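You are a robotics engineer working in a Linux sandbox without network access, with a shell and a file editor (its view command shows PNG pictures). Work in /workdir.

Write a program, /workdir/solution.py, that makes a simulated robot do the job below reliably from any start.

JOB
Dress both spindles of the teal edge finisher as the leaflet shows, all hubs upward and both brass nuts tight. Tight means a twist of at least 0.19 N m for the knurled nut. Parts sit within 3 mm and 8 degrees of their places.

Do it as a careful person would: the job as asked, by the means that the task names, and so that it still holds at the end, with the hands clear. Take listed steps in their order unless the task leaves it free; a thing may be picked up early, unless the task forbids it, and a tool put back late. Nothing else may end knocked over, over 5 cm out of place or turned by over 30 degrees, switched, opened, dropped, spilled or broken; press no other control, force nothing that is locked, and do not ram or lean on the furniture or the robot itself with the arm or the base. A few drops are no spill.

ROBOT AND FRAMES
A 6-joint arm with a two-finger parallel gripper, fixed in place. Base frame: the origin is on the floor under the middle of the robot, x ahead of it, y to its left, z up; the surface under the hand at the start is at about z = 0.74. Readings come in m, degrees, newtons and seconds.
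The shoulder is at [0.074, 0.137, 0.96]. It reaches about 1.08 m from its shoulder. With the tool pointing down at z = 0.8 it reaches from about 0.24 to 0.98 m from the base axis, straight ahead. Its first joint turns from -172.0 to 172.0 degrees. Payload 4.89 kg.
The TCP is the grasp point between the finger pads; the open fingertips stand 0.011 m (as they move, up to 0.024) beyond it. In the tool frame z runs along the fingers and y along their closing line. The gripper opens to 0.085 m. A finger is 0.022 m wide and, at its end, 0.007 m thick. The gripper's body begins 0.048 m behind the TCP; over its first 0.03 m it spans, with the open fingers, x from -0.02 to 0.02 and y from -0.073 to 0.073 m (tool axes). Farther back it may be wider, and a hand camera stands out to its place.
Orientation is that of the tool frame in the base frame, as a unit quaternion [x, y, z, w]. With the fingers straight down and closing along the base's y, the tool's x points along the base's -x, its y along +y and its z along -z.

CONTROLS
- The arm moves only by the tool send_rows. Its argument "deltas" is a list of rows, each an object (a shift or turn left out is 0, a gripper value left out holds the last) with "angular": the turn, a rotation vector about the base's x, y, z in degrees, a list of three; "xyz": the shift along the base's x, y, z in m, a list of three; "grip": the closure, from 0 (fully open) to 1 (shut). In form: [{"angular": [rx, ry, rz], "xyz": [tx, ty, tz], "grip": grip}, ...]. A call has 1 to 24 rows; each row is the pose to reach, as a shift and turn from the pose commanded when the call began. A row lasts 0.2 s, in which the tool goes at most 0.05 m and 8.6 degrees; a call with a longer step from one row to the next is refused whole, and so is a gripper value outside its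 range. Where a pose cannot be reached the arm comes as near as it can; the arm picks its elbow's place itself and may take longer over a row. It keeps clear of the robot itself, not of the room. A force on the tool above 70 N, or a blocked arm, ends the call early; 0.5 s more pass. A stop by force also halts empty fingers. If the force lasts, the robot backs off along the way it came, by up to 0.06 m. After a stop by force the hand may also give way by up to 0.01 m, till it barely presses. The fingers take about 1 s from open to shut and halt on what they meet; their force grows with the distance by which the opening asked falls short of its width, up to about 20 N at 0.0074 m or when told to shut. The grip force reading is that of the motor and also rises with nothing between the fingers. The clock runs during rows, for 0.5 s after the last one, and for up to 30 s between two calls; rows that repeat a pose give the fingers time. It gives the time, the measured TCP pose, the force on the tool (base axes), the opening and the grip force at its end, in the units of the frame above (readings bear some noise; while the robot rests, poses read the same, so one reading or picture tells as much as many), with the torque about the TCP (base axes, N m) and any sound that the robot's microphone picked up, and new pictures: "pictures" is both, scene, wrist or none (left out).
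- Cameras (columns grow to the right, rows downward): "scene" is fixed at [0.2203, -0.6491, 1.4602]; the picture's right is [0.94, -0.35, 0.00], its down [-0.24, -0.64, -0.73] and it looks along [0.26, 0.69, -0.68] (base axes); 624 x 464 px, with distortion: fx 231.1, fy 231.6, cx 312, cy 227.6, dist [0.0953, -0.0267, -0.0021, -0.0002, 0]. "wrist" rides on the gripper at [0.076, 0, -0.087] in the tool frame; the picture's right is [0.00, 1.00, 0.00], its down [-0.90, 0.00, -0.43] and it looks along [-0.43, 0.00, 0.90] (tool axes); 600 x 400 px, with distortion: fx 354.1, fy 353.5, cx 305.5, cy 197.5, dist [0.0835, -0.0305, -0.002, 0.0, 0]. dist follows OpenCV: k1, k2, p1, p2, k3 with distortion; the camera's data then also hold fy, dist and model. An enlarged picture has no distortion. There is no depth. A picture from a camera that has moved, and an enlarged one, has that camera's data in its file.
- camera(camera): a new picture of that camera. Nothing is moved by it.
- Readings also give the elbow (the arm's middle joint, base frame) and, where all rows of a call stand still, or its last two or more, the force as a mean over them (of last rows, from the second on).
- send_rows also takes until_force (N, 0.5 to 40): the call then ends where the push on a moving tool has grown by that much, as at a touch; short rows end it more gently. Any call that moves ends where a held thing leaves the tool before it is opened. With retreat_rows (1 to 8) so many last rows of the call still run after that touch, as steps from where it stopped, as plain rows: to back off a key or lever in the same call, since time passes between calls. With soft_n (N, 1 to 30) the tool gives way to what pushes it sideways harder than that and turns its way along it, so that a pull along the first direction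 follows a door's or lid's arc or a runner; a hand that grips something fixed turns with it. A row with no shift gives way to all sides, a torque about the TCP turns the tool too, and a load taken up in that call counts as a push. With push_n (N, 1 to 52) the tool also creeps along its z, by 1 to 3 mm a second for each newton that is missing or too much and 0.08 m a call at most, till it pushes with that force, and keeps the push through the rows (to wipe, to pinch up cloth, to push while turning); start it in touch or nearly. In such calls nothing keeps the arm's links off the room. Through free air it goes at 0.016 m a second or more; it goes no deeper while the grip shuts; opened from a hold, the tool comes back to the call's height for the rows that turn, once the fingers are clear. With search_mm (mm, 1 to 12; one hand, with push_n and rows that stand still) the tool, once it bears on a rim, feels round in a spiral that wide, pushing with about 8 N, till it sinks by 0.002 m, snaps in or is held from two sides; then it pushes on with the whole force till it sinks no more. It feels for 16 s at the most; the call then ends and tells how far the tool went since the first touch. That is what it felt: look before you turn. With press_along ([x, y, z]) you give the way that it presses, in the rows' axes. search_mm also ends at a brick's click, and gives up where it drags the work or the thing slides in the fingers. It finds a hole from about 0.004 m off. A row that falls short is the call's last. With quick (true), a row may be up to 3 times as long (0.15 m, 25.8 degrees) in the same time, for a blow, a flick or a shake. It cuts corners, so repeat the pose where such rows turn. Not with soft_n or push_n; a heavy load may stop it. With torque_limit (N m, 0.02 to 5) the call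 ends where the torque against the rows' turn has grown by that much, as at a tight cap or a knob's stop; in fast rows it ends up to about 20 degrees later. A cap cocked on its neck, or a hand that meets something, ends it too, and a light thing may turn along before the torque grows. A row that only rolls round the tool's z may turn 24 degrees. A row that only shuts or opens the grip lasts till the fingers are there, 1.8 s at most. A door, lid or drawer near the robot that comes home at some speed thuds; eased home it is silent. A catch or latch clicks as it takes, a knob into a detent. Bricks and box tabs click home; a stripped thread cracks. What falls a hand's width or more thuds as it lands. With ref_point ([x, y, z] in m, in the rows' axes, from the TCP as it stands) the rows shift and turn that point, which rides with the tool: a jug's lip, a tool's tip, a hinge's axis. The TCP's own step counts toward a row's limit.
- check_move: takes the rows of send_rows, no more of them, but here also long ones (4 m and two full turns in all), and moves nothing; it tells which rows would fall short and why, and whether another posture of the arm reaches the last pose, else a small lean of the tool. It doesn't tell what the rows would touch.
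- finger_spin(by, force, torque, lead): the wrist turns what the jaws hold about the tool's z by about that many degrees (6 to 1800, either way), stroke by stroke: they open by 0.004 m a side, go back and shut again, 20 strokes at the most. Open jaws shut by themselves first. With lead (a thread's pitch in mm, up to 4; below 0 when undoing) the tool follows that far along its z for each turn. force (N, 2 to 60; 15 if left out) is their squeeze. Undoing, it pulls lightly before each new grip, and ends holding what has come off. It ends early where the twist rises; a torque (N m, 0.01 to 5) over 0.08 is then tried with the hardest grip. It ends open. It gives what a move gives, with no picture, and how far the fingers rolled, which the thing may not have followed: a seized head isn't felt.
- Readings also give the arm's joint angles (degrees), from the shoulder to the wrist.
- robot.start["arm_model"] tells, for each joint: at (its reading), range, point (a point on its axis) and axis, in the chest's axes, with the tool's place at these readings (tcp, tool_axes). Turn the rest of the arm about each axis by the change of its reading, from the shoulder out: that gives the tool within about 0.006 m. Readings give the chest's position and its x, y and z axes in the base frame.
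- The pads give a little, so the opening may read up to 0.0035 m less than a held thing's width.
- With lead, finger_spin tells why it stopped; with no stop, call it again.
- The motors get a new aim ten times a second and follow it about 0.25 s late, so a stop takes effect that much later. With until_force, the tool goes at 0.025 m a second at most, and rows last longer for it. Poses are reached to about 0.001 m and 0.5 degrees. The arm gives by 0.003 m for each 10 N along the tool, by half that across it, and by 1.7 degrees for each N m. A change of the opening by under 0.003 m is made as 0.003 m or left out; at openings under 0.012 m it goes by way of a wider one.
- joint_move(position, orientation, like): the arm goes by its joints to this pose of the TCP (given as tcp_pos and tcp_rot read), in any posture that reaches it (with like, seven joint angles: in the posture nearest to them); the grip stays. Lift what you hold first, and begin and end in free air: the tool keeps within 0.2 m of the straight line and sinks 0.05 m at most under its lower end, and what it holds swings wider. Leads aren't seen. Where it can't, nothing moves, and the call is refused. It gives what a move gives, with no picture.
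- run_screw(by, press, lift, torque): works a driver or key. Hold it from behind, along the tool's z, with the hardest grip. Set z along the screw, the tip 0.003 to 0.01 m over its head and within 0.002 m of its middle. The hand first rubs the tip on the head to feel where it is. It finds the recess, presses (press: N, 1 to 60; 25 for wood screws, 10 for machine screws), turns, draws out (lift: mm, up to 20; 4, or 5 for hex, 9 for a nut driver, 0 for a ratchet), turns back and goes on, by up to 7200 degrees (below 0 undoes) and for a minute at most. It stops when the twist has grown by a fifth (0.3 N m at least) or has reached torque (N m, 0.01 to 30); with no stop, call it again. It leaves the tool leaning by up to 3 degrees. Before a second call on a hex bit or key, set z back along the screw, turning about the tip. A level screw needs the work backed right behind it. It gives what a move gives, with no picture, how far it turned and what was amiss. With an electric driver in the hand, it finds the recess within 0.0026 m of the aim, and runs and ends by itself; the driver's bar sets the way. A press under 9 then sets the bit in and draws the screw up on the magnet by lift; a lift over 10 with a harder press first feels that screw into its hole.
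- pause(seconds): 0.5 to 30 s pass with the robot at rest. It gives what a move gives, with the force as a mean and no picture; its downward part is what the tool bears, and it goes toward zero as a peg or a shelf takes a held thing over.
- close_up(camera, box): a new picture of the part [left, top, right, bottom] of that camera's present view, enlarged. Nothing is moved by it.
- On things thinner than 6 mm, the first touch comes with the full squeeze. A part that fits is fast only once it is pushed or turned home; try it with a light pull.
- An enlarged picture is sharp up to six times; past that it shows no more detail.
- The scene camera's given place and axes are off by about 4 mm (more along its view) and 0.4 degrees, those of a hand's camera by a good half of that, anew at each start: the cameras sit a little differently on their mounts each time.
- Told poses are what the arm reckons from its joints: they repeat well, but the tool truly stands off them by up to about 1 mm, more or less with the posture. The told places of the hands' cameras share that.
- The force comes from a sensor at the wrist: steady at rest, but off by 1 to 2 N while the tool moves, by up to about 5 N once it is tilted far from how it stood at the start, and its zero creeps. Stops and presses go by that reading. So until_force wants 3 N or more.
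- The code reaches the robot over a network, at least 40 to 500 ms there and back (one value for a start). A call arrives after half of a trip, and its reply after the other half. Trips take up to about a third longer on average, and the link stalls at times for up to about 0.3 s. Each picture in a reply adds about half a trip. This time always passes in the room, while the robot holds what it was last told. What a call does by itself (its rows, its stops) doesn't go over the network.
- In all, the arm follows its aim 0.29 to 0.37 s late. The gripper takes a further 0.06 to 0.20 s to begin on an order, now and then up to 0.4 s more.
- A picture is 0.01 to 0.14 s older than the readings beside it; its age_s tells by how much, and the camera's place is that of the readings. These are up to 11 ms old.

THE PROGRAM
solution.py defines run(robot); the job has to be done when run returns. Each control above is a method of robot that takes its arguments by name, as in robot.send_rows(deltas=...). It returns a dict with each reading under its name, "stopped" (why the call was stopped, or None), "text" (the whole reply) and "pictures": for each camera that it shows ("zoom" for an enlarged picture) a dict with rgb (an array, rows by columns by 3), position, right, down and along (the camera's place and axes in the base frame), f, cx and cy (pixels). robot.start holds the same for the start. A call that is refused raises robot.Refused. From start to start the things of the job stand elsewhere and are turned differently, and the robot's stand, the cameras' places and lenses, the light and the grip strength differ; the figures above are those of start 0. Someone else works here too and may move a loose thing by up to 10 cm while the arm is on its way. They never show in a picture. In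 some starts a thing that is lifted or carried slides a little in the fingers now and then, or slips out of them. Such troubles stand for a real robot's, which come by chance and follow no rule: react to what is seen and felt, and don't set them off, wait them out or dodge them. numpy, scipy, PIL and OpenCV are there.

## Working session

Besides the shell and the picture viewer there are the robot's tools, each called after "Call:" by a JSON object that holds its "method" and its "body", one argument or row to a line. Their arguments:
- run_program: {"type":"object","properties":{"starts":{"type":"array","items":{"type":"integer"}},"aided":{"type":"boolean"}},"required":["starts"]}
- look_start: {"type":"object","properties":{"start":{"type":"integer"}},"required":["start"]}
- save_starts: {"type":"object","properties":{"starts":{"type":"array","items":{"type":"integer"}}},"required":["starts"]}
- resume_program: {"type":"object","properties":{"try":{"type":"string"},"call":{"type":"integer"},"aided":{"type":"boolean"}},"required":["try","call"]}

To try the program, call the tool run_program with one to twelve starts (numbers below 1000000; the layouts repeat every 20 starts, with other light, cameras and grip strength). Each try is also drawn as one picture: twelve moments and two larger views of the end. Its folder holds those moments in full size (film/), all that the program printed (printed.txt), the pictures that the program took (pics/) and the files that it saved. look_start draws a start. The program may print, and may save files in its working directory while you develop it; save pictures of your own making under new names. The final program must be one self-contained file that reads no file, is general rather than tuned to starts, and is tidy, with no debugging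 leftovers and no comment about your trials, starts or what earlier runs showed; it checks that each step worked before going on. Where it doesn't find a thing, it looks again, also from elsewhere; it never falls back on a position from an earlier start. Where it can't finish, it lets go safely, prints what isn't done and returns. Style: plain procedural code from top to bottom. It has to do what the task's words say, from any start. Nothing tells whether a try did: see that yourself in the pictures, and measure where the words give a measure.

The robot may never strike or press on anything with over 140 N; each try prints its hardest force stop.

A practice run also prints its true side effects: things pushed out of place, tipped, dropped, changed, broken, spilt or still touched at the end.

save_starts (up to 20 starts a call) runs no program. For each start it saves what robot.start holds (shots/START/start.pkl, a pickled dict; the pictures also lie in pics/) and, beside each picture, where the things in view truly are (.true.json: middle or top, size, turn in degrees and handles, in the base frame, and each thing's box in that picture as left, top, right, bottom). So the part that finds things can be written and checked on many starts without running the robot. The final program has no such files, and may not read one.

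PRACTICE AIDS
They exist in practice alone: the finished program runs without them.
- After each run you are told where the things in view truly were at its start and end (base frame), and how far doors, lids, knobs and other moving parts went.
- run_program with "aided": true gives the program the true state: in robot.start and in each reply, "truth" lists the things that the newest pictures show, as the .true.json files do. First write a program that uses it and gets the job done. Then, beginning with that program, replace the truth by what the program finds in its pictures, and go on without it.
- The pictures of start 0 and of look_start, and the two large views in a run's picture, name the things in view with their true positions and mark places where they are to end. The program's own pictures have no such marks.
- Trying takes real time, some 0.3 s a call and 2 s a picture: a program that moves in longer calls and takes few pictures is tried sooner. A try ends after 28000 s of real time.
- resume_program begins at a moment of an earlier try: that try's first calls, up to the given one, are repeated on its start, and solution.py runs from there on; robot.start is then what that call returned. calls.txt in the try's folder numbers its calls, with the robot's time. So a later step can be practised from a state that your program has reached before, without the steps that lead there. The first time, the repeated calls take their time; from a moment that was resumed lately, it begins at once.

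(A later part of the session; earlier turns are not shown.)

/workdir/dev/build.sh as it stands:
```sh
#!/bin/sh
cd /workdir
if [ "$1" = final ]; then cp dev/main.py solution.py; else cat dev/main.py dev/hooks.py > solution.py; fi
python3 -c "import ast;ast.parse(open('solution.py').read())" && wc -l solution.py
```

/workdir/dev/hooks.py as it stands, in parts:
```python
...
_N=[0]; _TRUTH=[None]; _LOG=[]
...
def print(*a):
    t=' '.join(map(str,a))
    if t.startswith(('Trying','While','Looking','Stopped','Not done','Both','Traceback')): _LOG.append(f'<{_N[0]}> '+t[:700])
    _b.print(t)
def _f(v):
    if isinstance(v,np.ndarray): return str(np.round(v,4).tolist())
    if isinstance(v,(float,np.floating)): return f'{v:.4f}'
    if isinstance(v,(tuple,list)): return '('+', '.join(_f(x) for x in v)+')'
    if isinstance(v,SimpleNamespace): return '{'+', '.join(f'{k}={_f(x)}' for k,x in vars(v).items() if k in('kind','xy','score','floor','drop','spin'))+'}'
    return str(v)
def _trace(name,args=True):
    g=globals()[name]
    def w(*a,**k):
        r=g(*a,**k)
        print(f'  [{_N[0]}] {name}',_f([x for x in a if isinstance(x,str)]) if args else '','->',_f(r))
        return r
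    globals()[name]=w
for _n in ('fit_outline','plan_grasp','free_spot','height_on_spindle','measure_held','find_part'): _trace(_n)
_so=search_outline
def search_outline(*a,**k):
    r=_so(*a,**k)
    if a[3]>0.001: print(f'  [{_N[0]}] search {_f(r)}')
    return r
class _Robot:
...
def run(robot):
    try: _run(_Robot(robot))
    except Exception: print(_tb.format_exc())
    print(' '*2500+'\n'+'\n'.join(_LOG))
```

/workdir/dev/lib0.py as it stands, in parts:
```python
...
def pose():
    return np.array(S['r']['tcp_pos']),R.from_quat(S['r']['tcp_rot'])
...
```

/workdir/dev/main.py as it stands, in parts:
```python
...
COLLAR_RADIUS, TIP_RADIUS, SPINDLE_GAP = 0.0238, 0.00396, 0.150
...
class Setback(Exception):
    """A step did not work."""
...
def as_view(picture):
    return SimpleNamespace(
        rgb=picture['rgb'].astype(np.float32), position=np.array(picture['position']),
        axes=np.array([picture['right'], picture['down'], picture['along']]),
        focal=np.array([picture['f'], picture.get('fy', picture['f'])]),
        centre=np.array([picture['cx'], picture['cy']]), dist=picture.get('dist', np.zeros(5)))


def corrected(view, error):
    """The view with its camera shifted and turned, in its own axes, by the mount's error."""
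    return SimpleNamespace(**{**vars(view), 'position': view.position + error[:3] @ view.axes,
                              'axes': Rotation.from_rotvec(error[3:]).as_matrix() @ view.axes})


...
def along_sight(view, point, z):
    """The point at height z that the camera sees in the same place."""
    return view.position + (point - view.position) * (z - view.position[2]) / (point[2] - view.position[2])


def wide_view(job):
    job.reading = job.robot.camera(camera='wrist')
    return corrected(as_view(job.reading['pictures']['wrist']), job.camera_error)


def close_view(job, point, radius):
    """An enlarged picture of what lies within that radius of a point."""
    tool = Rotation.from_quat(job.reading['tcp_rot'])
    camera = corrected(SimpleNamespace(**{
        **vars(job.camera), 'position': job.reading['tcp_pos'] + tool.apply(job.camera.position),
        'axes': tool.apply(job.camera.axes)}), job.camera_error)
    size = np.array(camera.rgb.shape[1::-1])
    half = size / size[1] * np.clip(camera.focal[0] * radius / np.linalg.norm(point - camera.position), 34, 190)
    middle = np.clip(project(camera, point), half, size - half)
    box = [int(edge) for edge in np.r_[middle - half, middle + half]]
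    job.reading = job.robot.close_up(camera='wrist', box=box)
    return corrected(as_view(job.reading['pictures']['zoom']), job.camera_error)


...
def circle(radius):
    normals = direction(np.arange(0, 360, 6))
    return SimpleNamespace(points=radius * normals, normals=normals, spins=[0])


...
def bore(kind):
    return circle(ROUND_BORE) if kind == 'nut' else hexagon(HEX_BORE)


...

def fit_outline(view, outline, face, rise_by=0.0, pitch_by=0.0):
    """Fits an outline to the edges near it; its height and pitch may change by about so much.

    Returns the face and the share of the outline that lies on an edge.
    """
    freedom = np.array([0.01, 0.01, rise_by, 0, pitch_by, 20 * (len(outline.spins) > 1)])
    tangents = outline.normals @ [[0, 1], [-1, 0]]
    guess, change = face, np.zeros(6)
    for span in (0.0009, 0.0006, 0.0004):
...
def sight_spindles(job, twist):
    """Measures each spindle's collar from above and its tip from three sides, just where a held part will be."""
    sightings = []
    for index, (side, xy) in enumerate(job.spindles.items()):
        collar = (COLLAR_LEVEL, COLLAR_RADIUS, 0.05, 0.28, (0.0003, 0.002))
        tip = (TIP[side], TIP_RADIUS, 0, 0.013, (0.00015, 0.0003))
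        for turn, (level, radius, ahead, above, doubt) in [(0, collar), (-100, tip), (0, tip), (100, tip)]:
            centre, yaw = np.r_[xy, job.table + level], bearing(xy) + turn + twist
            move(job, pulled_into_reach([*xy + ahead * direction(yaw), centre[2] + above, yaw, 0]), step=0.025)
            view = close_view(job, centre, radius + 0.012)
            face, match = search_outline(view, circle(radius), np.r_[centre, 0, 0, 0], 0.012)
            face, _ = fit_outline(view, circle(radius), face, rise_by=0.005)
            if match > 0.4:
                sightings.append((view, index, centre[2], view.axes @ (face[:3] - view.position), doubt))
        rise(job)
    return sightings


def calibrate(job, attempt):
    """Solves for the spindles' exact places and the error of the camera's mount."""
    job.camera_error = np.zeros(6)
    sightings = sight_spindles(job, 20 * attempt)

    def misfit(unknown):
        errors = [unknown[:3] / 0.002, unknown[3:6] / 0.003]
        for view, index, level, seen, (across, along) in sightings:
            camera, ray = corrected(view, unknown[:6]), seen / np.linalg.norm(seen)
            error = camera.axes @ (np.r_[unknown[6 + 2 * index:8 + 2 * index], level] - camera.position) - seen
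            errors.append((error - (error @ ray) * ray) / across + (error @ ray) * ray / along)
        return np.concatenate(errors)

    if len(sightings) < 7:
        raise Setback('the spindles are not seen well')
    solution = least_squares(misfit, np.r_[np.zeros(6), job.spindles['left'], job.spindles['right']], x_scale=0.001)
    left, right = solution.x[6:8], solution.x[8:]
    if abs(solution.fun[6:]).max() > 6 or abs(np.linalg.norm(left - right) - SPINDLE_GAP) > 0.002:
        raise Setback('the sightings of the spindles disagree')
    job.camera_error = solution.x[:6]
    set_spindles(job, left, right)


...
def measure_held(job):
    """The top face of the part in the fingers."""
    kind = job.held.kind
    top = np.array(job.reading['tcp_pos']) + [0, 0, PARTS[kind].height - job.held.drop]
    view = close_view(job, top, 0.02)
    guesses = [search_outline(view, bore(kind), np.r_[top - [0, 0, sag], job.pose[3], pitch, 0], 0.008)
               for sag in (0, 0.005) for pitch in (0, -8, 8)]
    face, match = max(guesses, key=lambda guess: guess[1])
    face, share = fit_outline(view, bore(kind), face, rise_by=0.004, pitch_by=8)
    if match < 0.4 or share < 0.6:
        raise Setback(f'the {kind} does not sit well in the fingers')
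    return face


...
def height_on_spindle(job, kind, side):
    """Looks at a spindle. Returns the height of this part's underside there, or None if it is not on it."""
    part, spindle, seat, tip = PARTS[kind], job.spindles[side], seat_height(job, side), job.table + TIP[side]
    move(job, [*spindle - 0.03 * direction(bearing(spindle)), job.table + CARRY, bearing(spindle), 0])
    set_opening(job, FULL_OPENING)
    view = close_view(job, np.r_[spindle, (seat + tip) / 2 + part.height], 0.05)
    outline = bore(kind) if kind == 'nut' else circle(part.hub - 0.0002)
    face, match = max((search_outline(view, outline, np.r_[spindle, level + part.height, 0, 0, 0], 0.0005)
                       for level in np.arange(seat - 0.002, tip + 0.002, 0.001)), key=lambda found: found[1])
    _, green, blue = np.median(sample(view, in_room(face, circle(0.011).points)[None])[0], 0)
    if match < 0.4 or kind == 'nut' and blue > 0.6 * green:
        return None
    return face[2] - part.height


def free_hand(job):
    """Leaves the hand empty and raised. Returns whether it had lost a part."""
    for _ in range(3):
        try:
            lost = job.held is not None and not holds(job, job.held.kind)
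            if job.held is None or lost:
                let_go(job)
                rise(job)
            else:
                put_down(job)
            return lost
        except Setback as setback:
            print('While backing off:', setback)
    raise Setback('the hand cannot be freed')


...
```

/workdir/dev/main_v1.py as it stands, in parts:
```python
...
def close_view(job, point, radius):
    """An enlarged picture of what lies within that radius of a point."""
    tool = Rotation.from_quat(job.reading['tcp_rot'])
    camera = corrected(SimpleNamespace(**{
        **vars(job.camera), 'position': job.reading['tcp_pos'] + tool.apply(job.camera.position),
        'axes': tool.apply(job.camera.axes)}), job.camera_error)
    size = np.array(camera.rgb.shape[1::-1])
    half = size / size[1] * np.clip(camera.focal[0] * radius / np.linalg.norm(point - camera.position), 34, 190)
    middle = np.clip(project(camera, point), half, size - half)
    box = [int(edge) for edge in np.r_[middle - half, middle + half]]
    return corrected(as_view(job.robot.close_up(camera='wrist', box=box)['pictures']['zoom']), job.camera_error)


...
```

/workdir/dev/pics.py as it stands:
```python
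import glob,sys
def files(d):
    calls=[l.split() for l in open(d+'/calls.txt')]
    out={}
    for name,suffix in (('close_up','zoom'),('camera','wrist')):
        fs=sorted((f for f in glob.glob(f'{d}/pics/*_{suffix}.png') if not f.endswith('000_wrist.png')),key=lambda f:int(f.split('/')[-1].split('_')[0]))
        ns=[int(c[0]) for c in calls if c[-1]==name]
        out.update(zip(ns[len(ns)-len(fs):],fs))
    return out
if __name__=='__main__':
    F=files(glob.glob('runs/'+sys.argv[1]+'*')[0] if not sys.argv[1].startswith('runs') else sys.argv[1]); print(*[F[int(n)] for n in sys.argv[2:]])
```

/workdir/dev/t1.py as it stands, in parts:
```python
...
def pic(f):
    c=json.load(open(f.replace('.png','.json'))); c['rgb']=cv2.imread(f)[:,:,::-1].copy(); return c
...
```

Call:
{"method": "run_program", "body": {
  "starts": [200,202,203,204,205,206,207,209],
  "aided": true
}}

```text
start 200: the program ran to its end; ended at 90 s after 45 calls; force stops 0; side effects: none; picture: runs/015_start200/film.png
truly, at the start (base frame, m): steel flange middle [0.669, 0.329, 0.747], turned 99.0 degrees; bristle wheel middle [0.792, 0.291, 0.755], turned 97.0 degrees; grooved burnisher middle [0.508, 0.22, 0.754], turned -126.0 degrees; steel flange middle [0.862, 0.051, 0.747], turned 63.0 degrees; cotton wheel middle [0.509, -0.079, 0.754], turned 144.0 degrees; felt wheel middle [0.64, -0.257, 0.753], turned 19.0 degrees; spacer middle [0.839, -0.142, 0.746], turned -151.0 degrees; knurled nut middle [0.774, 0.468, 0.748], turned -72.0 degrees; knurled nut middle [0.57, 0.051, 0.748], turned 68.0 degrees
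truly, at the end (base frame, m): steel flange middle [0.669, 0.329, 0.747], turned 99.0 degrees; bristle wheel middle [0.792, 0.291, 0.755], turned 97.0 degrees; grooved burnisher middle [0.508, 0.22, 0.754], turned -126.0 degrees; steel flange middle [0.862, 0.051, 0.747], turned 63.0 degrees; cotton wheel middle [0.509, -0.079, 0.754], turned 144.0 degrees; felt wheel middle [0.64, -0.257, 0.753], turned 19.0 degrees; knurled nut middle [0.774, 0.468, 0.748], turned -72.0 degrees; knurled nut middle [0.57, 0.051, 0.748], turned 68.0 degrees; leaflet middle [1.017, 0.394, 0.873], turned -85.0 degrees
                                                                                                                                                                                                                                                                                                                                                                                                                                                                                                                                                                                                                                                                                                                                                                                                                                                                                                                                                                                                                                                                                                                                                                                                                                                                                                                                                                                                                                                                                                                                                                                                                                                                                                                                                                                                                                                             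    
<45> Traceback (most recent call last):
  File "solution.py", line 891, in run
    try: _run(_Robot(robot))
         ~~~~^^^^^^^^^^^^^^^
  File "solution.py", line 829, in run
    dress(job, *job.to_do[0])
    ~~~~~^^^^^^^^^^^^^^^^^^^^
  File "solution.py", line 882, in dress
    print('=====',kind,side,'t',job.reading['t'],'call',_N[0]); return _dress(job,kind,side)
                                                                       ~~~~~~^^^^^^^^^^^^^^^
  File "solution.py", line 792, in dress
    pick_up(job, kind)
    ~~~~~~~^^^^^^^^^^^
  File "solution.py", line 653, in pick_up
    entry, face = find_part(job, kind)
                  ~~~~~~~~~^^^^^^^^^^^
  File "solution.py", line 855, in

start 202: the program ran to its end; ended at 86 s after 45 calls; force stops 0; side effects: none; picture: runs/015_start202/film.png
truly, at the start (base frame, m): steel flange middle [0.575, -0.056, 0.747], turned 68.0 degrees; bristle wheel middle [0.786, 0.361, 0.755], turned 129.0 degrees; grooved burnisher middle [0.517, 0.087, 0.754], turned -159.0 degrees; steel flange middle [0.903, -0.027, 0.747], turned 87.0 degrees; cotton wheel middle [0.665, -0.432, 0.754], turned 64.0 degrees; felt wheel middle [0.866, -0.194, 0.753], turned -97.0 degrees; spacer middle [0.675, -0.262, 0.746], turned 175.0 degrees; knurled nut middle [0.624, 0.242, 0.748], turned 33.0 degrees; knurled nut middle [0.661, -0.188, 0.748], turned 173.0 degrees
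truly, at the end (base frame, m): steel flange middle [0.575, -0.056, 0.747], turned 68.0 degrees; bristle wheel middle [0.786, 0.361, 0.755], turned 129.0 degrees; grooved burnisher middle [0.517, 0.087, 0.754], turned -159.0 degrees; steel flange middle [0.903, -0.027, 0.747], turned 87.0 degrees; cotton wheel middle [0.665, -0.432, 0.754], turned 64.0 degrees; felt wheel middle [0.866, -0.194, 0.753], turned -97.0 degrees; spacer middle [0.675, -0.262, 0.746], turned 175.0 degrees; knurled nut middle [0.624, 0.242, 0.748], turned 33.0 degrees; knurled nut middle [0.661, -0.188, 0.748], turned 173.0 degrees
                                                                                                                                                                                                                                                                                                                                                                                                                                                                                                                                                                                                                                                                                                                                                                                                                                                                                                                                                                                                                                                                                                                                                                                                                                                                                                                                                                                                                                                                                                                                                                                                                                                                                                                                                                                                                                                      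           
<45> Traceback (most recent call last):
  File "solution.py", line 891, in run
    try: _run(_Robot(robot))
         ~~~~^^^^^^^^^^^^^^^
  File "solution.py", line 829, in run
    dress(job, *job.to_do[0])
    ~~~~~^^^^^^^^^^^^^^^^^^^^
  File "solution.py", line 882, in dress
    print('=====',kind,side,'t',job.reading['t'],'call',_N[0]); return _dress(job,kind,side)
                                                                       ~~~~~~^^^^^^^^^^^^^^^
  File "solution.py", line 792, in dress
    pick_up(job, kind)
    ~~~~~~~^^^^^^^^^^^
  File "solution.py", line 653, in pick_up
    entry, face = find_part(job, kind)
                  ~~~~~~~~~^^^^^^^^^^^
  File "solution.py", line 855, in

start 203: the program ran to its end; ended at 91 s after 45 calls; force stops 0; side effects: none; picture: runs/015_start203/film.png
truly, at the start (base frame, m): steel flange middle [0.666, 0.318, 0.747], turned -108.0 degrees; bristle wheel middle [0.785, 0.298, 0.755], turned -163.0 degrees; grooved burnisher middle [0.604, 0.152, 0.754], turned 39.0 degrees; steel flange middle [0.538, -0.311, 0.747], turned 62.0 degrees; cotton wheel middle [0.763, -0.287, 0.754], turned -15.0 degrees; felt wheel middle [0.93, -0.043, 0.753], turned 32.0 degrees; spacer middle [0.549, -0.18, 0.746], turned -146.0 degrees; knurled nut middle [0.801, 0.196, 0.748], turned 12.0 degrees; knurled nut middle [0.621, -0.144, 0.748], turned 138.0 degrees
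truly, at the end (base frame, m): steel flange middle [0.666, 0.318, 0.747], turned -108.0 degrees; grooved burnisher middle [0.604, 0.152, 0.754], turned 39.0 degrees; steel flange middle [0.538, -0.311, 0.747], turned 62.0 degrees; cotton wheel middle [0.763, -0.287, 0.754], turned -15.0 degrees; spacer middle [0.549, -0.18, 0.746], turned -146.0 degrees; knurled nut middle [0.621, -0.144, 0.748], turned 138.0 degrees
                                                                                                                                                                                                                                                                                                                                                                                                                                                                                                                                                                                                                                                                                                                                                                                                                                                                                                                                                                                                                                                                                                                                                                                                                                                                                                                                                                                                                                                                                                                                                                                                                                                                                                                                                                                                                                                                 
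<45> Traceback (most recent call last):
  File "solution.py", line 891, in run
    try: _run(_Robot(robot))
         ~~~~^^^^^^^^^^^^^^^
  File "solution.py", line 829, in run
    dress(job, *job.to_do[0])
    ~~~~~^^^^^^^^^^^^^^^^^^^^
  File "solution.py", line 882, in dress
    print('=====',kind,side,'t',job.reading['t'],'call',_N[0]); return _dress(job,kind,side)
                                                                       ~~~~~~^^^^^^^^^^^^^^^
  File "solution.py", line 792, in dress
    pick_up(job, kind)
    ~~~~~~~^^^^^^^^^^^
  File "solution.py", line 653, in pick_up
    entry, face = find_part(job, kind)
                  ~~~~~~~~~^^^^^^^^^^^
  File "solution.py", line 855, in

start 204: the program ran to its end; ended at 89 s after 45 calls; force stops 0; side effects: none; picture: runs/015_start204/film.png
truly, at the start (base frame, m): steel flange middle [0.853, 0.039, 0.747], turned -133.0 degrees; bristle wheel middle [0.508, 0.052, 0.755], turned -110.0 degrees; grooved burnisher middle [0.721, 0.368, 0.754], turned 173.0 degrees; steel flange middle [0.557, -0.08, 0.747], turned -66.0 degrees; cotton wheel middle [0.827, -0.466, 0.754], turned -38.0 degrees; felt wheel middle [0.872, -0.137, 0.753], turned 179.0 degrees; spacer middle [0.512, -0.322, 0.746], turned -79.0 degrees; knurled nut middle [0.635, 0.228, 0.748], turned -114.0 degrees; knurled nut middle [0.599, -0.17, 0.748], turned -164.0 degrees
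truly, at the end (base frame, m): steel flange middle [0.853, 0.039, 0.747], turned -133.0 degrees; bristle wheel middle [0.508, 0.052, 0.755], turned -110.0 degrees; steel flange middle [0.557, -0.08, 0.747], turned -66.0 degrees; cotton wheel middle [0.827, -0.466, 0.754], turned -38.0 degrees; felt wheel middle [0.872, -0.137, 0.753], turned 179.0 degrees; spacer middle [0.512, -0.322, 0.746], turned -79.0 degrees; knurled nut middle [0.599, -0.17, 0.748], turned -164.0 degrees
                                                                                                                                                                                                                                                                                                                                                                                                                                                                                                                                                                                                                                                                                                                                                                                                                                                                                                                                                                                                                                                                                                                                                                                                                                                                                                                                                                                                                                                                                                                                                                                                                                                                                                                                                                                                                                                                 
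<45> Traceback (most recent call last):
  File "solution.py", line 891, in run
    try: _run(_Robot(robot))
         ~~~~^^^^^^^^^^^^^^^
  File "solution.py", line 829, in run
    dress(job, *job.to_do[0])
    ~~~~~^^^^^^^^^^^^^^^^^^^^
  File "solution.py", line 882, in dress
    print('=====',kind,side,'t',job.reading['t'],'call',_N[0]); return _dress(job,kind,side)
                                                                       ~~~~~~^^^^^^^^^^^^^^^
  File "solution.py", line 792, in dress
    pick_up(job, kind)
    ~~~~~~~^^^^^^^^^^^
  File "solution.py", line 653, in pick_up
    entry, face = find_part(job, kind)
                  ~~~~~~~~~^^^^^^^^^^^
  File "solution.py", line 855, in

start 205: the program ran to its end; ended at 255 s after 126 calls; force stops 0; side effects: none; picture: runs/015_start205/film.png
truly, at the start (base frame, m): steel flange middle [0.564, -0.042, 0.747], turned -102.0 degrees; bristle wheel middle [0.635, 0.374, 0.755], turned -43.0 degrees; grooved burnisher middle [0.589, 0.085, 0.754], turned -46.0 degrees; steel flange middle [0.918, -0.014, 0.747], turned -45.0 degrees; cotton wheel middle [0.572, -0.189, 0.754], turned 97.0 degrees; felt wheel middle [0.881, -0.208, 0.753], turned -14.0 degrees; spacer middle [0.609, -0.429, 0.746], turned -163.0 degrees; knurled nut middle [0.767, 0.445, 0.748], turned -168.0 degrees; knurled nut middle [0.699, -0.267, 0.748], turned 121.0 degrees
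truly, at the end (base frame, m): steel flange middle [0.564, -0.042, 0.747], turned -102.0 degrees; bristle wheel middle [0.635, 0.374, 0.755], turned -43.0 degrees; grooved burnisher middle [0.589, 0.085, 0.754], turned -46.0 degrees; steel flange middle [0.918, -0.014, 0.747], turned -45.0 degrees; cotton wheel middle [0.572, -0.189, 0.754], turned 97.0 degrees; felt wheel middle [0.881, -0.208, 0.753], turned -14.0 degrees; spacer middle [0.609, -0.429, 0.746], turned -163.0 degrees; knurled nut middle [0.767, 0.445, 0.748], turned -168.0 degrees; knurled nut middle [0.699, -0.267, 0.748], turned 121.0 degrees
                                                                                                                                                                                                                                                                                                                                                                                                                                                                                                                                                                                                                                                                                                                                                                                                                                                                                                                                                                                                                                                                                                                                                                                                                                                                                                                                                                                                                                                                                                                                                                                                                                                                                                                                                                                                                                                 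                                                                                                                                                                                                                                                                                                                                      
<42> Looking again: the sightings of the spindles disagree
<84> Looking again: the sightings of the spindles disagree
<126> Looking again: the sightings of the spindles disagree
<126> Stopped: the finisher could not be located
<126> Not done: flange (left), flange (right), bristle wheel (left), burnisher (left), cotton wheel (right), felt wheel (right), spacer (right), nut (left), nut (right)

start 206: the program ran to its end; ended at 84 s after 45 calls; force stops 0; side effects: none; picture: runs/015_start206/film.png
truly, at the start (base frame, m): steel flange middle [0.643, -0.081, 0.747], turned -24.0 degrees; bristle wheel middle [0.865, 0.101, 0.755], turned 28.0 degrees; grooved burnisher middle [0.702, 0.121, 0.754], turned 145.0 degrees; steel flange middle [0.983, -0.216, 0.747], turned 140.0 degrees; cotton wheel middle [0.705, -0.518, 0.754], turned 160.0 degrees; felt wheel middle [0.637, -0.367, 0.753], turned 71.0 degrees; spacer middle [0.594, -0.211, 0.746], turned 38.0 degrees; knurled nut middle [0.833, 0.263, 0.748], turned -146.0 degrees; knurled nut middle [0.53, -0.388, 0.748], turned -62.0 degrees
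truly, at the end (base frame, m): steel flange middle [0.643, -0.081, 0.747], turned -24.0 degrees; bristle wheel middle [0.865, 0.101, 0.755], turned 28.0 degrees; grooved burnisher middle [0.702, 0.121, 0.754], turned 145.0 degrees; steel flange middle [0.983, -0.216, 0.747], turned 140.0 degrees; cotton wheel middle [0.705, -0.518, 0.754], turned 160.0 degrees; felt wheel middle [0.637, -0.367, 0.753], turned 71.0 degrees; spacer middle [0.594, -0.211, 0.746], turned 38.0 degrees; knurled nut middle [0.833, 0.263, 0.748], turned -146.0 degrees; knurled nut middle [0.53, -0.388, 0.748], turned -62.0 degrees
                                                                                                                                                                                                                                                                                                                                                                                                                                                                                                                                                                                                                                                                                                                                                                                                                                                                                                                                                                                                                                                                                                                                                                                                                                                                                                                                                                                                                                                                                                                                                                                                                                                                                                                                                                                                                                                      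           
<45> Traceback (most recent call last):
  File "solution.py", line 891, in run
    try: _run(_Robot(robot))
         ~~~~^^^^^^^^^^^^^^^
  File "solution.py", line 829, in run
    dress(job, *job.to_do[0])
    ~~~~~^^^^^^^^^^^^^^^^^^^^
  File "solution.py", line 882, in dress
    print('=====',kind,side,'t',job.reading['t'],'call',_N[0]); return _dress(job,kind,side)
                                                                       ~~~~~~^^^^^^^^^^^^^^^
  File "solution.py", line 792, in dress
    pick_up(job, kind)
    ~~~~~~~^^^^^^^^^^^
  File "solution.py", line 653, in pick_up
    entry, face = find_part(job, kind)
                  ~~~~~~~~~^^^^^^^^^^^
  File "solution.py", line 855, in

start 207: the program ran to its end; ended at 97 s after 45 calls; force stops 0; side effects: none; picture: runs/015_start207/film.png
truly, at the start (base frame, m): steel flange middle [0.818, 0.384, 0.747], turned 138.0 degrees; bristle wheel middle [0.792, 0.261, 0.755], turned -33.0 degrees; grooved burnisher middle [0.643, 0.17, 0.754], turned 122.0 degrees; steel flange middle [0.653, 0.027, 0.747], turned 125.0 degrees; cotton wheel middle [0.958, -0.487, 0.754], turned 90.0 degrees; felt wheel middle [0.99, -0.177, 0.753], turned 34.0 degrees; spacer middle [0.735, -0.511, 0.746], turned 66.0 degrees; knurled nut middle [0.785, 0.146, 0.748], turned 171.0 degrees; knurled nut middle [0.909, -0.08, 0.748], turned -82.0 degrees
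truly, at the end (base frame, m): steel flange middle [0.818, 0.384, 0.747], turned 138.0 degrees; bristle wheel middle [0.792, 0.261, 0.755], turned -33.0 degrees; grooved burnisher middle [0.643, 0.17, 0.754], turned 122.0 degrees; steel flange middle [0.653, 0.027, 0.747], turned 125.0 degrees; cotton wheel middle [0.958, -0.487, 0.754], turned 90.0 degrees; felt wheel middle [0.99, -0.177, 0.753], turned 34.0 degrees; knurled nut middle [0.785, 0.146, 0.748], turned 171.0 degrees; knurled nut middle [0.909, -0.08, 0.748], turned -82.0 degrees
                                                                                                                                                                                                                                                                                                                                                                                                                                                                                                                                                                                                                                                                                                                                                                                                                                                                                                                                                                                                                                                                                                                                                                                                                                                                                                                                                                                                                                                                                                                                                                                                                                                                                                                                                                                                                                                                 
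<45> Traceback (most recent call last):
  File "solution.py", line 891, in run
    try: _run(_Robot(robot))
         ~~~~^^^^^^^^^^^^^^^
  File "solution.py", line 829, in run
    dress(job, *job.to_do[0])
    ~~~~~^^^^^^^^^^^^^^^^^^^^
  File "solution.py", line 882, in dress
    print('=====',kind,side,'t',job.reading['t'],'call',_N[0]); return _dress(job,kind,side)
                                                                       ~~~~~~^^^^^^^^^^^^^^^
  File "solution.py", line 792, in dress
    pick_up(job, kind)
    ~~~~~~~^^^^^^^^^^^
  File "solution.py", line 653, in pick_up
    entry, face = find_part(job, kind)
                  ~~~~~~~~~^^^^^^^^^^^
  File "solution.py", line 855, in

start 209: the program ran to its end; ended at 99 s after 46 calls; force stops 0; side effects: none; picture: runs/015_start209/film.png
truly, at the start (base frame, m): steel flange middle [0.586, -0.079, 0.747], turned 6.0 degrees; bristle wheel middle [0.589, 0.106, 0.755], turned 162.0 degrees; grooved burnisher middle [0.71, 0.09, 0.754], turned -39.0 degrees; steel flange middle [0.582, -0.438, 0.747], turned -97.0 degrees; cotton wheel middle [0.587, -0.209, 0.754], turned -9.0 degrees; felt wheel middle [0.779, -0.594, 0.753], turned 110.0 degrees; spacer middle [0.52, -0.355, 0.746], turned -162.0 degrees; knurled nut middle [0.719, 0.178, 0.748], turned 51.0 degrees; knurled nut middle [0.8, -0.327, 0.748], turned -83.0 degrees
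truly, at the end (base frame, m): steel flange middle [0.586, -0.079, 0.747], turned 6.0 degrees; bristle wheel middle [0.589, 0.106, 0.755], turned 162.0 degrees; grooved burnisher middle [0.71, 0.09, 0.754], turned -39.0 degrees; steel flange middle [0.582, -0.438, 0.747], turned -97.0 degrees; cotton wheel middle [0.587, -0.209, 0.754], turned -9.0 degrees; felt wheel middle [0.779, -0.594, 0.753], turned 110.0 degrees; spacer middle [0.52, -0.355, 0.746], turned -162.0 degrees; knurled nut middle [0.719, 0.178, 0.748], turned 51.0 degrees; knurled nut middle [0.8, -0.327, 0.748], turned -83.0 degrees
                                                                                                                                                                                                                                                                                                                                                                                                                                                                                                                                                                                                                                                                                                                                                                                                                                                                                                                                                                                                                                                                                                                                                                                                                                                                                                                                                                                                                                                                                                                                                                                                                                                                                                                                                                                                                                                           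      
<46> Traceback (most recent call last):
  File "solution.py", line 891, in run
    try: _run(_Robot(robot))
         ~~~~^^^^^^^^^^^^^^^
  File "solution.py", line 829, in run
    dress(job, *job.to_do[0])
    ~~~~~^^^^^^^^^^^^^^^^^^^^
  File "solution.py", line 882, in dress
    print('=====',kind,side,'t',job.reading['t'],'call',_N[0]); return _dress(job,kind,side)
                                                                       ~~~~~~^^^^^^^^^^^^^^^
  File "solution.py", line 792, in dress
    pick_up(job, kind)
    ~~~~~~~^^^^^^^^^^^
  File "solution.py", line 653, in pick_up
    entry, face = find_part(job, kind)
                  ~~~~~~~~~^^^^^^^^^^^
  File "solution.py", line 855, in
```

```bash
cd /workdir && grep -A30 "^Traceback" runs/015_start200/printed.txt | grep -v "^ *[~^]" | sed -n 10,24p | cut -c1-200; grep -h "^table" runs/015_*/printed.txt | cut -c1-170; sed -n 1,24p runs/015_start205/printed.txt | grep -v truth | cut -c1-200
```

```text
  File "solution.py", line 653, in pick_up
    entry, face = find_part(job, kind)
  File "solution.py", line 855, in w
    r=g(*a,**k)
  File "solution.py", line 585, in find_part
    face = measure_bore(job, kind, np.r_[entry.xy, entry.floor + PARTS[kind].height], 0.009)
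  File "solution.py", line 302, in measure_bore
    view = close_view(job, top, reach + 0.009)
  File "solution.py", line 209, in close_view
    tool = Rotation.from_quat(job.reading['tcp_rot'])
KeyError: 'tcp_rot'

                                                                                                                                                                                                        
<45> Traceback (most recent call last):
  File "solution.py", line 891, in run
table 0.7393 spindles ([0.7173, 0.1255], [0.7173, -0.0246]) facing -0.0090 err [0.0008, 0.0005, -0.0017, -0.0012, -0.0007, -0.0003] bounds ([0.5098, -0.2592], [0.86, 0.46
table 0.7394 spindles ([0.7174, 0.0751], [0.7173, -0.075]) facing -0.0098 err [0.0003, -0.0006, 0.0019, -0.0057, 0.0022, 0.0016] bounds ([0.5197, -0.4329], [0.9052, 0.362
table 0.7397 spindles ([0.7674, 0.0249], [0.7673, -0.125]) facing -0.0234 err [0.0016, -0.0009, -0.0005, -0.0013, -0.0009, -0.0001] bounds ([0.5392, -0.3136], [0.9334, 0.
table 0.7391 spindles ([0.717, 0.0754], [0.7172, -0.0748]) facing 0.0817 err [-0.0007, 0.0002, 0.0039, 0.0009, 0.0012, 0.0007] bounds ([0.5081, -0.4652], [0.8707, 0.3707]
table 0.7393 spindles ([0.7667, -0.076], [0.7666, -0.2259]) facing -0.0329 err [-0.0003, 0.003, -0.0054, -0.0028, 0.0016, 0.0011] bounds ([0.5303, -0.5155], [0.9771, 0.26
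table 0.7394 spindles ([0.8176, 0.0251], [0.8175, -0.1249]) facing -0.0159 err [-0.0014, 0.0004, 0.0, -0.0012, 0.0001, -0.0002] bounds ([0.6425, -0.5087], [0.9942, 0.3836
table 0.7394 spindles ([0.7166, -0.077], [0.7162, -0.2269]) facing -0.1475 err [-0.0018, 0.0007, 0.0015, -0.0016, -0.002, -0.002] bounds ([0.5184, -0.5992], [0.7974, 0.17
  [1] t=0.9 p=[0.4688, 0.1565, 1.1446] F=[0.0, 0.1, 0.2] T=[-0.01, -0.01, 0.0] w=0.0852 g=0.0  
  [20] free_spot () -> [0.79, 0.282]
  [23] t=44.5 p=[0.7903, 0.2822, 0.7505] F=[0.4, -0.3, 1.5] T=[0.06, 0.02, 0.04] w=0.0852 g=0.3 stopped in row 24: TOUCH 
  [26] search ([0.768, 0.0758, 0.7917, 0.0, 0.0, 0.0], 0.7953)
  [26] fit_outline () -> ([0.7686, 0.0759, 0.7858, 0.0, 0.0, 0.0], 0.9333)
  [28] search ([0.7672, 0.077, 0.8882, 0.0, 0.0, 0.0], 0.6095)
  [28] fit_outline () -> ([0.767, 0.0732, 0.8828, 0.0, 0.0, 0.0], 0.9000)
  [30] search ([0.7641, 0.0751, 0.8882, 0.0, 0.0, 0.0], 0.5742)
  [30] fit_outline () -> ([0.7686, 0.0756, 0.8822, 0.0, 0.0, 0.0], 0.9333)
  [32] search ([0.7672, 0.0731, 0.8882, 0.0, 0.0, 0.0], 0.5996)
  [32] fit_outline () -> ([0.7662, 0.077, 0.8828, 0.0, 0.0, 0.0], 0.9000)
  [35] search ([0.7683, -0.0745, 0.7917, 0.0, 0.0, 0.0], 0.7871)
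  [35] fit_outline () -> ([0.769, -0.0745, 0.7855, 0.0, 0.0, 0.0], 0.8833)
  [37] search ([0.7675, -0.0727, 0.8962, 0.0, 0.0, 0.0], 0.7439)
  [37] fit_outline () -> ([0.7666, -0.0766, 0.8909, 0.0, 0.0, 0.0], 0.9500)
  [39] search ([0.7549, -0.0732, 0.8962, 0.0, 0.0, 0.0], 0.5296)
  [39] fit_outline () -> ([0.7455, -0.0718, 0.9114, 0.0, 0.0, 0.0], 0.6667)
```

```bash
cd /workdir && cat > dev/ed.py <<'EOF'
import re
class Ed:
    def __init__(s,p='/workdir/dev/main.py'): s.p=p; s.s=open(p).read()
    def swap(s,name,new):
        i=s.s.index('def '+name+'('); m=re.search(r'\n\n\n(def |# ---)',s.s[i:]); j=i+m.start() if m else len(s.s)
        s.s=s.s[:i]+new.strip('\n')+('' if m else '\n')+s.s[j:]
    def drop(s,name):
        i=s.s.index('def '+name+'('); m=re.search(r'\n\n\n(def |# ---)',s.s[i:]); s.s=s.s[:i]+s.s[i+m.start()+3:]
    def rep(s,a,b):
        assert s.s.count(a)==1,(s.s.count(a),a); s.s=s.s.replace(a,b)
    def save(s): open(s.p,'w').write(s.s)
EOF
python3 - <<'EOF'
import sys; sys.path.insert(0,'dev')
from ed import Ed
e=Ed()
e.swap('wide_view','''
def wide_view(job):
    return corrected(as_view(job.robot.camera(camera='wrist')['pictures']['wrist']), job.camera_error)
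''')
e.rep("""    job.reading = job.robot.close_up(camera='wrist', box=box)
    return corrected(as_view(job.reading['pictures']['zoom']), job.camera_error)""","""    return corrected(as_view(job.robot.close_up(camera='wrist', box=box)['pictures']['zoom']), job.camera_error)""")
e.rep("""            face, match = search_outline(view, circle(radius), np.r_[centre, 0, 0, 0], 0.012)
""","""            face, match = best_outline(view, circle(radius), 0.012, [
                np.r_[along_sight(view, centre, centre[2] + shift), 0, 0, 0] for shift in np.linspace(-0.009, 0.009, 7)])
""")
e.rep('''def fit_outline(''','''def best_outline(view, outline, reach, faces):
    return max((search_outline(view, outline, face, reach) for face in faces), key=lambda found: found[1])


def fit_outline(''')
e.rep("""    guesses = [search_outline(view, bore(kind), np.r_[top - [0, 0, sag], job.pose[3], pitch, 0], 0.008)
               for sag in (0, 0.005) for pitch in (0, -8, 8)]
    face, match = max(guesses, key=lambda guess: guess[1])
""","""    face, match = best_outline(view, bore(kind), 0.008, [
        np.r_[top - [0, 0, sag], job.pose[3], pitch, 0] for sag in (0, 0.005) for pitch in (0, -8, 8)])
""")
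e.rep("""    face, match = max((search_outline(view, outline, np.r_[spindle, level + part.height, 0, 0, 0], 0.0005)
                       for level in np.arange(seat - 0.002, tip + 0.002, 0.001)), key=lambda found: found[1])
""","""    face, match = best_outline(view, outline, 0.0005, [
        np.r_[spindle, level + part.height, 0, 0, 0] for level in np.arange(seat - 0.002, tip + 0.002, 0.001)])
""")
e.rep("""    if len(sightings) < 7:
        raise Setback('the spindles are not seen well')
    solution = least_squares(misfit, np.r_[np.zeros(6), job.spindles['left'], job.spindles['right']], x_scale=0.001)
    left, right = solution.x[6:8], solution.x[8:]
    if abs(solution.fun[6:]).max() > 6 or abs(np.linalg.norm(left - right) - SPINDLE_GAP) > 0.002:
        raise Setback('the sightings of the spindles disagree')
""","""    solution = least_squares(misfit, np.r_[np.zeros(6), job.spindles['left'], job.spindles['right']],
                             x_scale=0.001, loss='soft_l1')
    left, right = solution.x[6:8], solution.x[8:]
    agreeing = (abs(solution.fun[6:]).reshape(-1, 3) < 5).all(1).sum()
    if agreeing < 7 or abs(np.linalg.norm(left - right) - SPINDLE_GAP) > 0.002:
        raise Setback('the spindles are not seen well')
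""")
e.rep("""        try:
            lost = job.held""","""        try:
            job.reading = job.robot.pause(seconds=0.5)
            lost = job.held""")
e.save()
h=Ed('/workdir/dev/hooks.py')
h.rep("""_so=search_outline
def search_outline(*a,**k):
    r=_so(*a,**k)
    if a[3]>0.001: print(f'  [{_N[0]}] search {_f(r)}')
    return r""","""_trace('best_outline'); _trace('measure_bore')""")
h.rep("""    print(' '*2500+'\\n'+'\\n'.join(_LOG))""","""    open('log.txt','w').write('\\n'.join(_ALL))""")
h.rep("""    if t.startswith(('Trying','While','Looking','Stopped','Not done','Both','Traceback')): _LOG.append(f'<{_N[0]}> '+t[:700])
    _b.print(t)""","""    if t.startswith(('Trying','While','Looking','Stopped','Not done','Both','Traceback')): _b.print(f'<{_N[0]}>',t[-300:])
    _ALL.append(t)""")
h.rep("_LOG=[]","_ALL=[]")
h.save()
EOF
dev/build.sh; cat > dev/t8.py <<'EOF'
import sys,glob,json,time,pickle,re; sys.path.insert(0,'dev')
from main import *
from t1 import pic
from pics import files
F=files('runs/015_start205')
for n in (28,30,32,37,39,41,79,81,83,121,123,125):
    v=as_view(pic(F[n])); c=np.array([0.767,0.075,0.8882] if n<35 else [0.767,-0.075,0.8962])
    f,m=best_outline(v,circle(TIP_RADIUS),0.012,[np.r_[along_sight(v,c,c[2]+s),0,0,0] for s in np.linspace(-0.009,0.009,7)])
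    print(n,f[:3].round(4),round(m,2),fit_outline(v,circle(TIP_RADIUS),f,0.005)[0][:3].round(4))
EOF
python3 dev/t8.py
```

```text
892 solution.py
28 [0.767  0.0727 0.8822] 0.73 [0.767  0.0732 0.8828]
30 [0.7686 0.0756 0.8822] 0.77 [0.7686 0.0756 0.8822]
32 [0.7661 0.0775 0.8822] 0.78 [0.7662 0.077  0.8828]
37 [ 0.7665 -0.0771  0.8902] 0.88 [ 0.7666 -0.0766  0.8909]
39 [ 0.7693 -0.0749  0.8902] 0.75 [ 0.769  -0.0749  0.8905]
41 [ 0.7664 -0.0723  0.8902] 0.82 [ 0.7664 -0.0729  0.8909]
79 [ 0.7672 -0.0774  0.8902] 0.8 [ 0.7672 -0.077   0.8907]
81 [ 0.7692 -0.0739  0.8902] 0.74 [ 0.7688 -0.0739  0.8906]
83 [ 0.7657 -0.0729  0.8902] 0.87 [ 0.7659 -0.0733  0.8907]
121 [ 0.7679 -0.0766  0.8902] 0.74 [ 0.7678 -0.0765  0.8905]
123 [ 0.7684 -0.0734  0.8902] 0.71 [ 0.7683 -0.0734  0.8903]
125 [ 0.765  -0.0734  0.8902] 0.88 [ 0.7652 -0.0736  0.8908]
```

Call:
{"method": "run_program", "body": {
  "starts": [205],
  "aided": true
}}

```text
start 205: the program ran to its end; ended at 804 s after 247 calls; force stops 0; side effects: none; picture: runs/016_start205/film.png
truly, at the start (base frame, m): steel flange middle [0.564, -0.042, 0.747], turned -102.0 degrees; bristle wheel middle [0.635, 0.374, 0.755], turned -43.0 degrees; grooved burnisher middle [0.589, 0.085, 0.754], turned -46.0 degrees; steel flange middle [0.918, -0.014, 0.747], turned -45.0 degrees; cotton wheel middle [0.572, -0.189, 0.754], turned 97.0 degrees; felt wheel middle [0.881, -0.208, 0.753], turned -14.0 degrees; spacer middle [0.609, -0.429, 0.746], turned -163.0 degrees; knurled nut middle [0.767, 0.445, 0.748], turned -168.0 degrees; knurled nut middle [0.699, -0.267, 0.748], turned 121.0 degrees
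truly, at the end (base frame, m): bristle wheel middle [0.767, 0.075, 0.831], turned -90.0 degrees; grooved burnisher middle [0.767, 0.075, 0.86], turned -30.0 degrees; cotton wheel middle [0.767, -0.075, 0.83], turned 90.0 degrees; felt wheel middle [0.767, -0.075, 0.857], turned -30.0 degrees; spacer middle [0.767, -0.075, 0.876], turned -150.0 degrees; knurled nut middle [0.767, -0.075, 0.891], turned 164.0 degrees; knurled nut middle [0.767, 0.075, 0.882], turned 161.0 degrees
<247> Both spindles are dressed and both nuts are tight.
```

```bash
cd /workdir && ls runs/016_start205 | tr '\n' ' '; grep "=====\|measure_held\|TOUCH\|height_on\|spin t" runs/016_start205/log.txt | cut -c1-200
```

```text
calls.txt film film.png job.pkl job_108.pkl job_130.pkl job_152.pkl job_174.pkl job_196.pkl job_221.pkl job_42.pkl job_64.pkl job_86.pkl log.txt pics printed.txt solution.py   [23] t=44.5 p=[0.7904, 0.2824, 0.7506] F=[1.1, -0.2, 1.5] T=[0.02, 0.14, 0.02] w=0.0852 g=0.4 stopped in row 24: TOUCH 
===== flange left t 84.8 call 42
  [56] measure_held () -> [0.7664, 0.0758, 0.9484, 7.0085, 0.0169, -6.9956]
  [64] height_on_spindle (flange, left) -> 0.7993
===== flange right t 129.0 call 64
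  [78] measure_held () -> [0.7668, -0.0745, 0.9485, 13.689, -0.0972, -13.4874]
  [86] height_on_spindle (flange, right) -> 0.8023
===== bristle wheel left t 171.4 call 86
  [100] measure_held () -> [0.7672, 0.0755, 0.9511, -13.7066, 0.0017, 13.4664]
  [103] t=209.7 p=[0.7667, 0.0747, 0.8584] F=[0.2, -0.8, 0.6] T=[0.09, -0.01, -0.01] w=0.036 g=27.6 stopped in row 14: TOUCH 
  [108] height_on_spindle (bristle wheel, left) -> 0.8153
===== burnisher left t 216.5 call 108
  [122] measure_held () -> [0.7664, 0.0753, 0.9581, 24.6671, 0.1848, -24.5163]
  [125] t=251.2 p=[0.7675, 0.0752, 0.8787] F=[-0.4, 0.0, 0.9] T=[0.01, -0.04, 0.01] w=0.0476 g=27.4 stopped in row 7: TOUCH 
  [130] height_on_spindle (burnisher, left) -> 0.8443
===== cotton wheel right t 257.4 call 130
  [144] measure_held () -> [0.7673, -0.0736, 0.9513, -27.534, 0.3347, 27.2444]
  [147] t=293.6 p=[0.7667, -0.0755, 0.8564] F=[0.3, -0.4, 0.7] T=[0.06, 0.01, 0.02] w=0.036 g=27.9 stopped in row 15: TOUCH 
  [152] height_on_spindle (cotton wheel, right) -> 0.8133
===== felt wheel right t 300.4 call 152
  [166] measure_held () -> [0.7667, -0.0735, 0.9512, -30.5628, -0.0158, -29.7699]
  [169] t=333.8 p=[0.7672, -0.0756, 0.882] F=[0.9, -0.3, 1.4] T=[0.07, 0.09, 0.0] w=0.036 g=27.6 stopped in row 6: TOUCH 
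  [174] height_on_spindle (felt wheel, right) -> 0.8433
===== spacer right t 340.4 call 174
  [188] measure_held () -> [0.7676, -0.0739, 0.95, -24.8126, 0.0889, 24.3552]
  [196] height_on_spindle (spacer, right) -> 0.8703
===== nut left t 382.3 call 196
  [210] measure_held () -> [0.7671, 0.0761, 0.9538, 6.0624, 0.0409, 0.0]
  [212] t=413.6 p=[0.7667, 0.0748, 0.9098] F=[-0.1, -0.1, 1.3] T=[0.02, 0.08, 0.0] w=0.0337 g=27.7 stopped in row 21: TOUCH 
  [215] spin t: 484.7 | tcp_pos: [0.7665, 0.0746, 0.9069] | contact_force: [0.1, -0.3, 0.4] | mean force: [-0.02, -0.35, 0.31] | wrist_torque: [0.02, 0.0, 0.01] | gripper_width: 0.0508 | grasp_force: 
  [216] spin t: 551.7 | tcp_pos: [0.7664, 0.0747, 0.9051] | contact_force: [0.6, -0.5, 0.4] | mean force: [0.71, -0.34, 0.18] | wrist_torque: [0.07, 0.08, -0.01] | gripper_width: 0.0508 | grasp_force:
  [217] spin t: 588.1 | tcp_pos: [0.7663, 0.0747, 0.9051] | contact_force: [0.2, -0.4, 0.4] | mean force: [0.17, -0.45, 0.53] | wrist_torque: [0.05, 0.02, -0.02] | gripper_width: 0.0508 | grasp_force:
  [221] height_on_spindle (nut, left) -> 0.8733
===== nut right t 592.5 call 221
  [235] measure_held () -> [0.7663, -0.0749, 0.9536, -6.0409, -0.8145, 0.0]
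  [237] t=625.4 p=[0.7669, -0.0749, 0.9173] F=[0.0, -0.7, 1.5] T=[0.12, 0.07, 0.03] w=0.0337 g=27.9 stopped in row 18: TOUCH 
  [240] spin t: 695.6 | tcp_pos: [0.767, -0.075, 0.9123] | contact_force: [0.4, -1.5, 0.9] | mean force: [0.33, -1.23, 0.61] | wrist_torque: [0.21, 0.05, 0.02] | gripper_width: 0.0508 | grasp_force: 0
  [241] spin t: 761.2 | tcp_pos: [0.7663, -0.0749, 0.9096] | contact_force: [0.3, -0.3, 1.0] | mean force: [0.12, -0.34, 0.85] | wrist_torque: [0.01, 0.06, 0.03] | gripper_width: 0.0508 | grasp_force:
  [242] spin t: 797.5 | tcp_pos: [0.7665, -0.0749, 0.9091] | contact_force: [-0.5, -0.9, 0.6] | mean force: [-0.24, -1.08, 0.86] | wrist_torque: [0.12, -0.06, 0.02] | gripper_width: 0.0512 | grasp_for
  [246] height_on_spindle (nut, right) -> 0.8813
```

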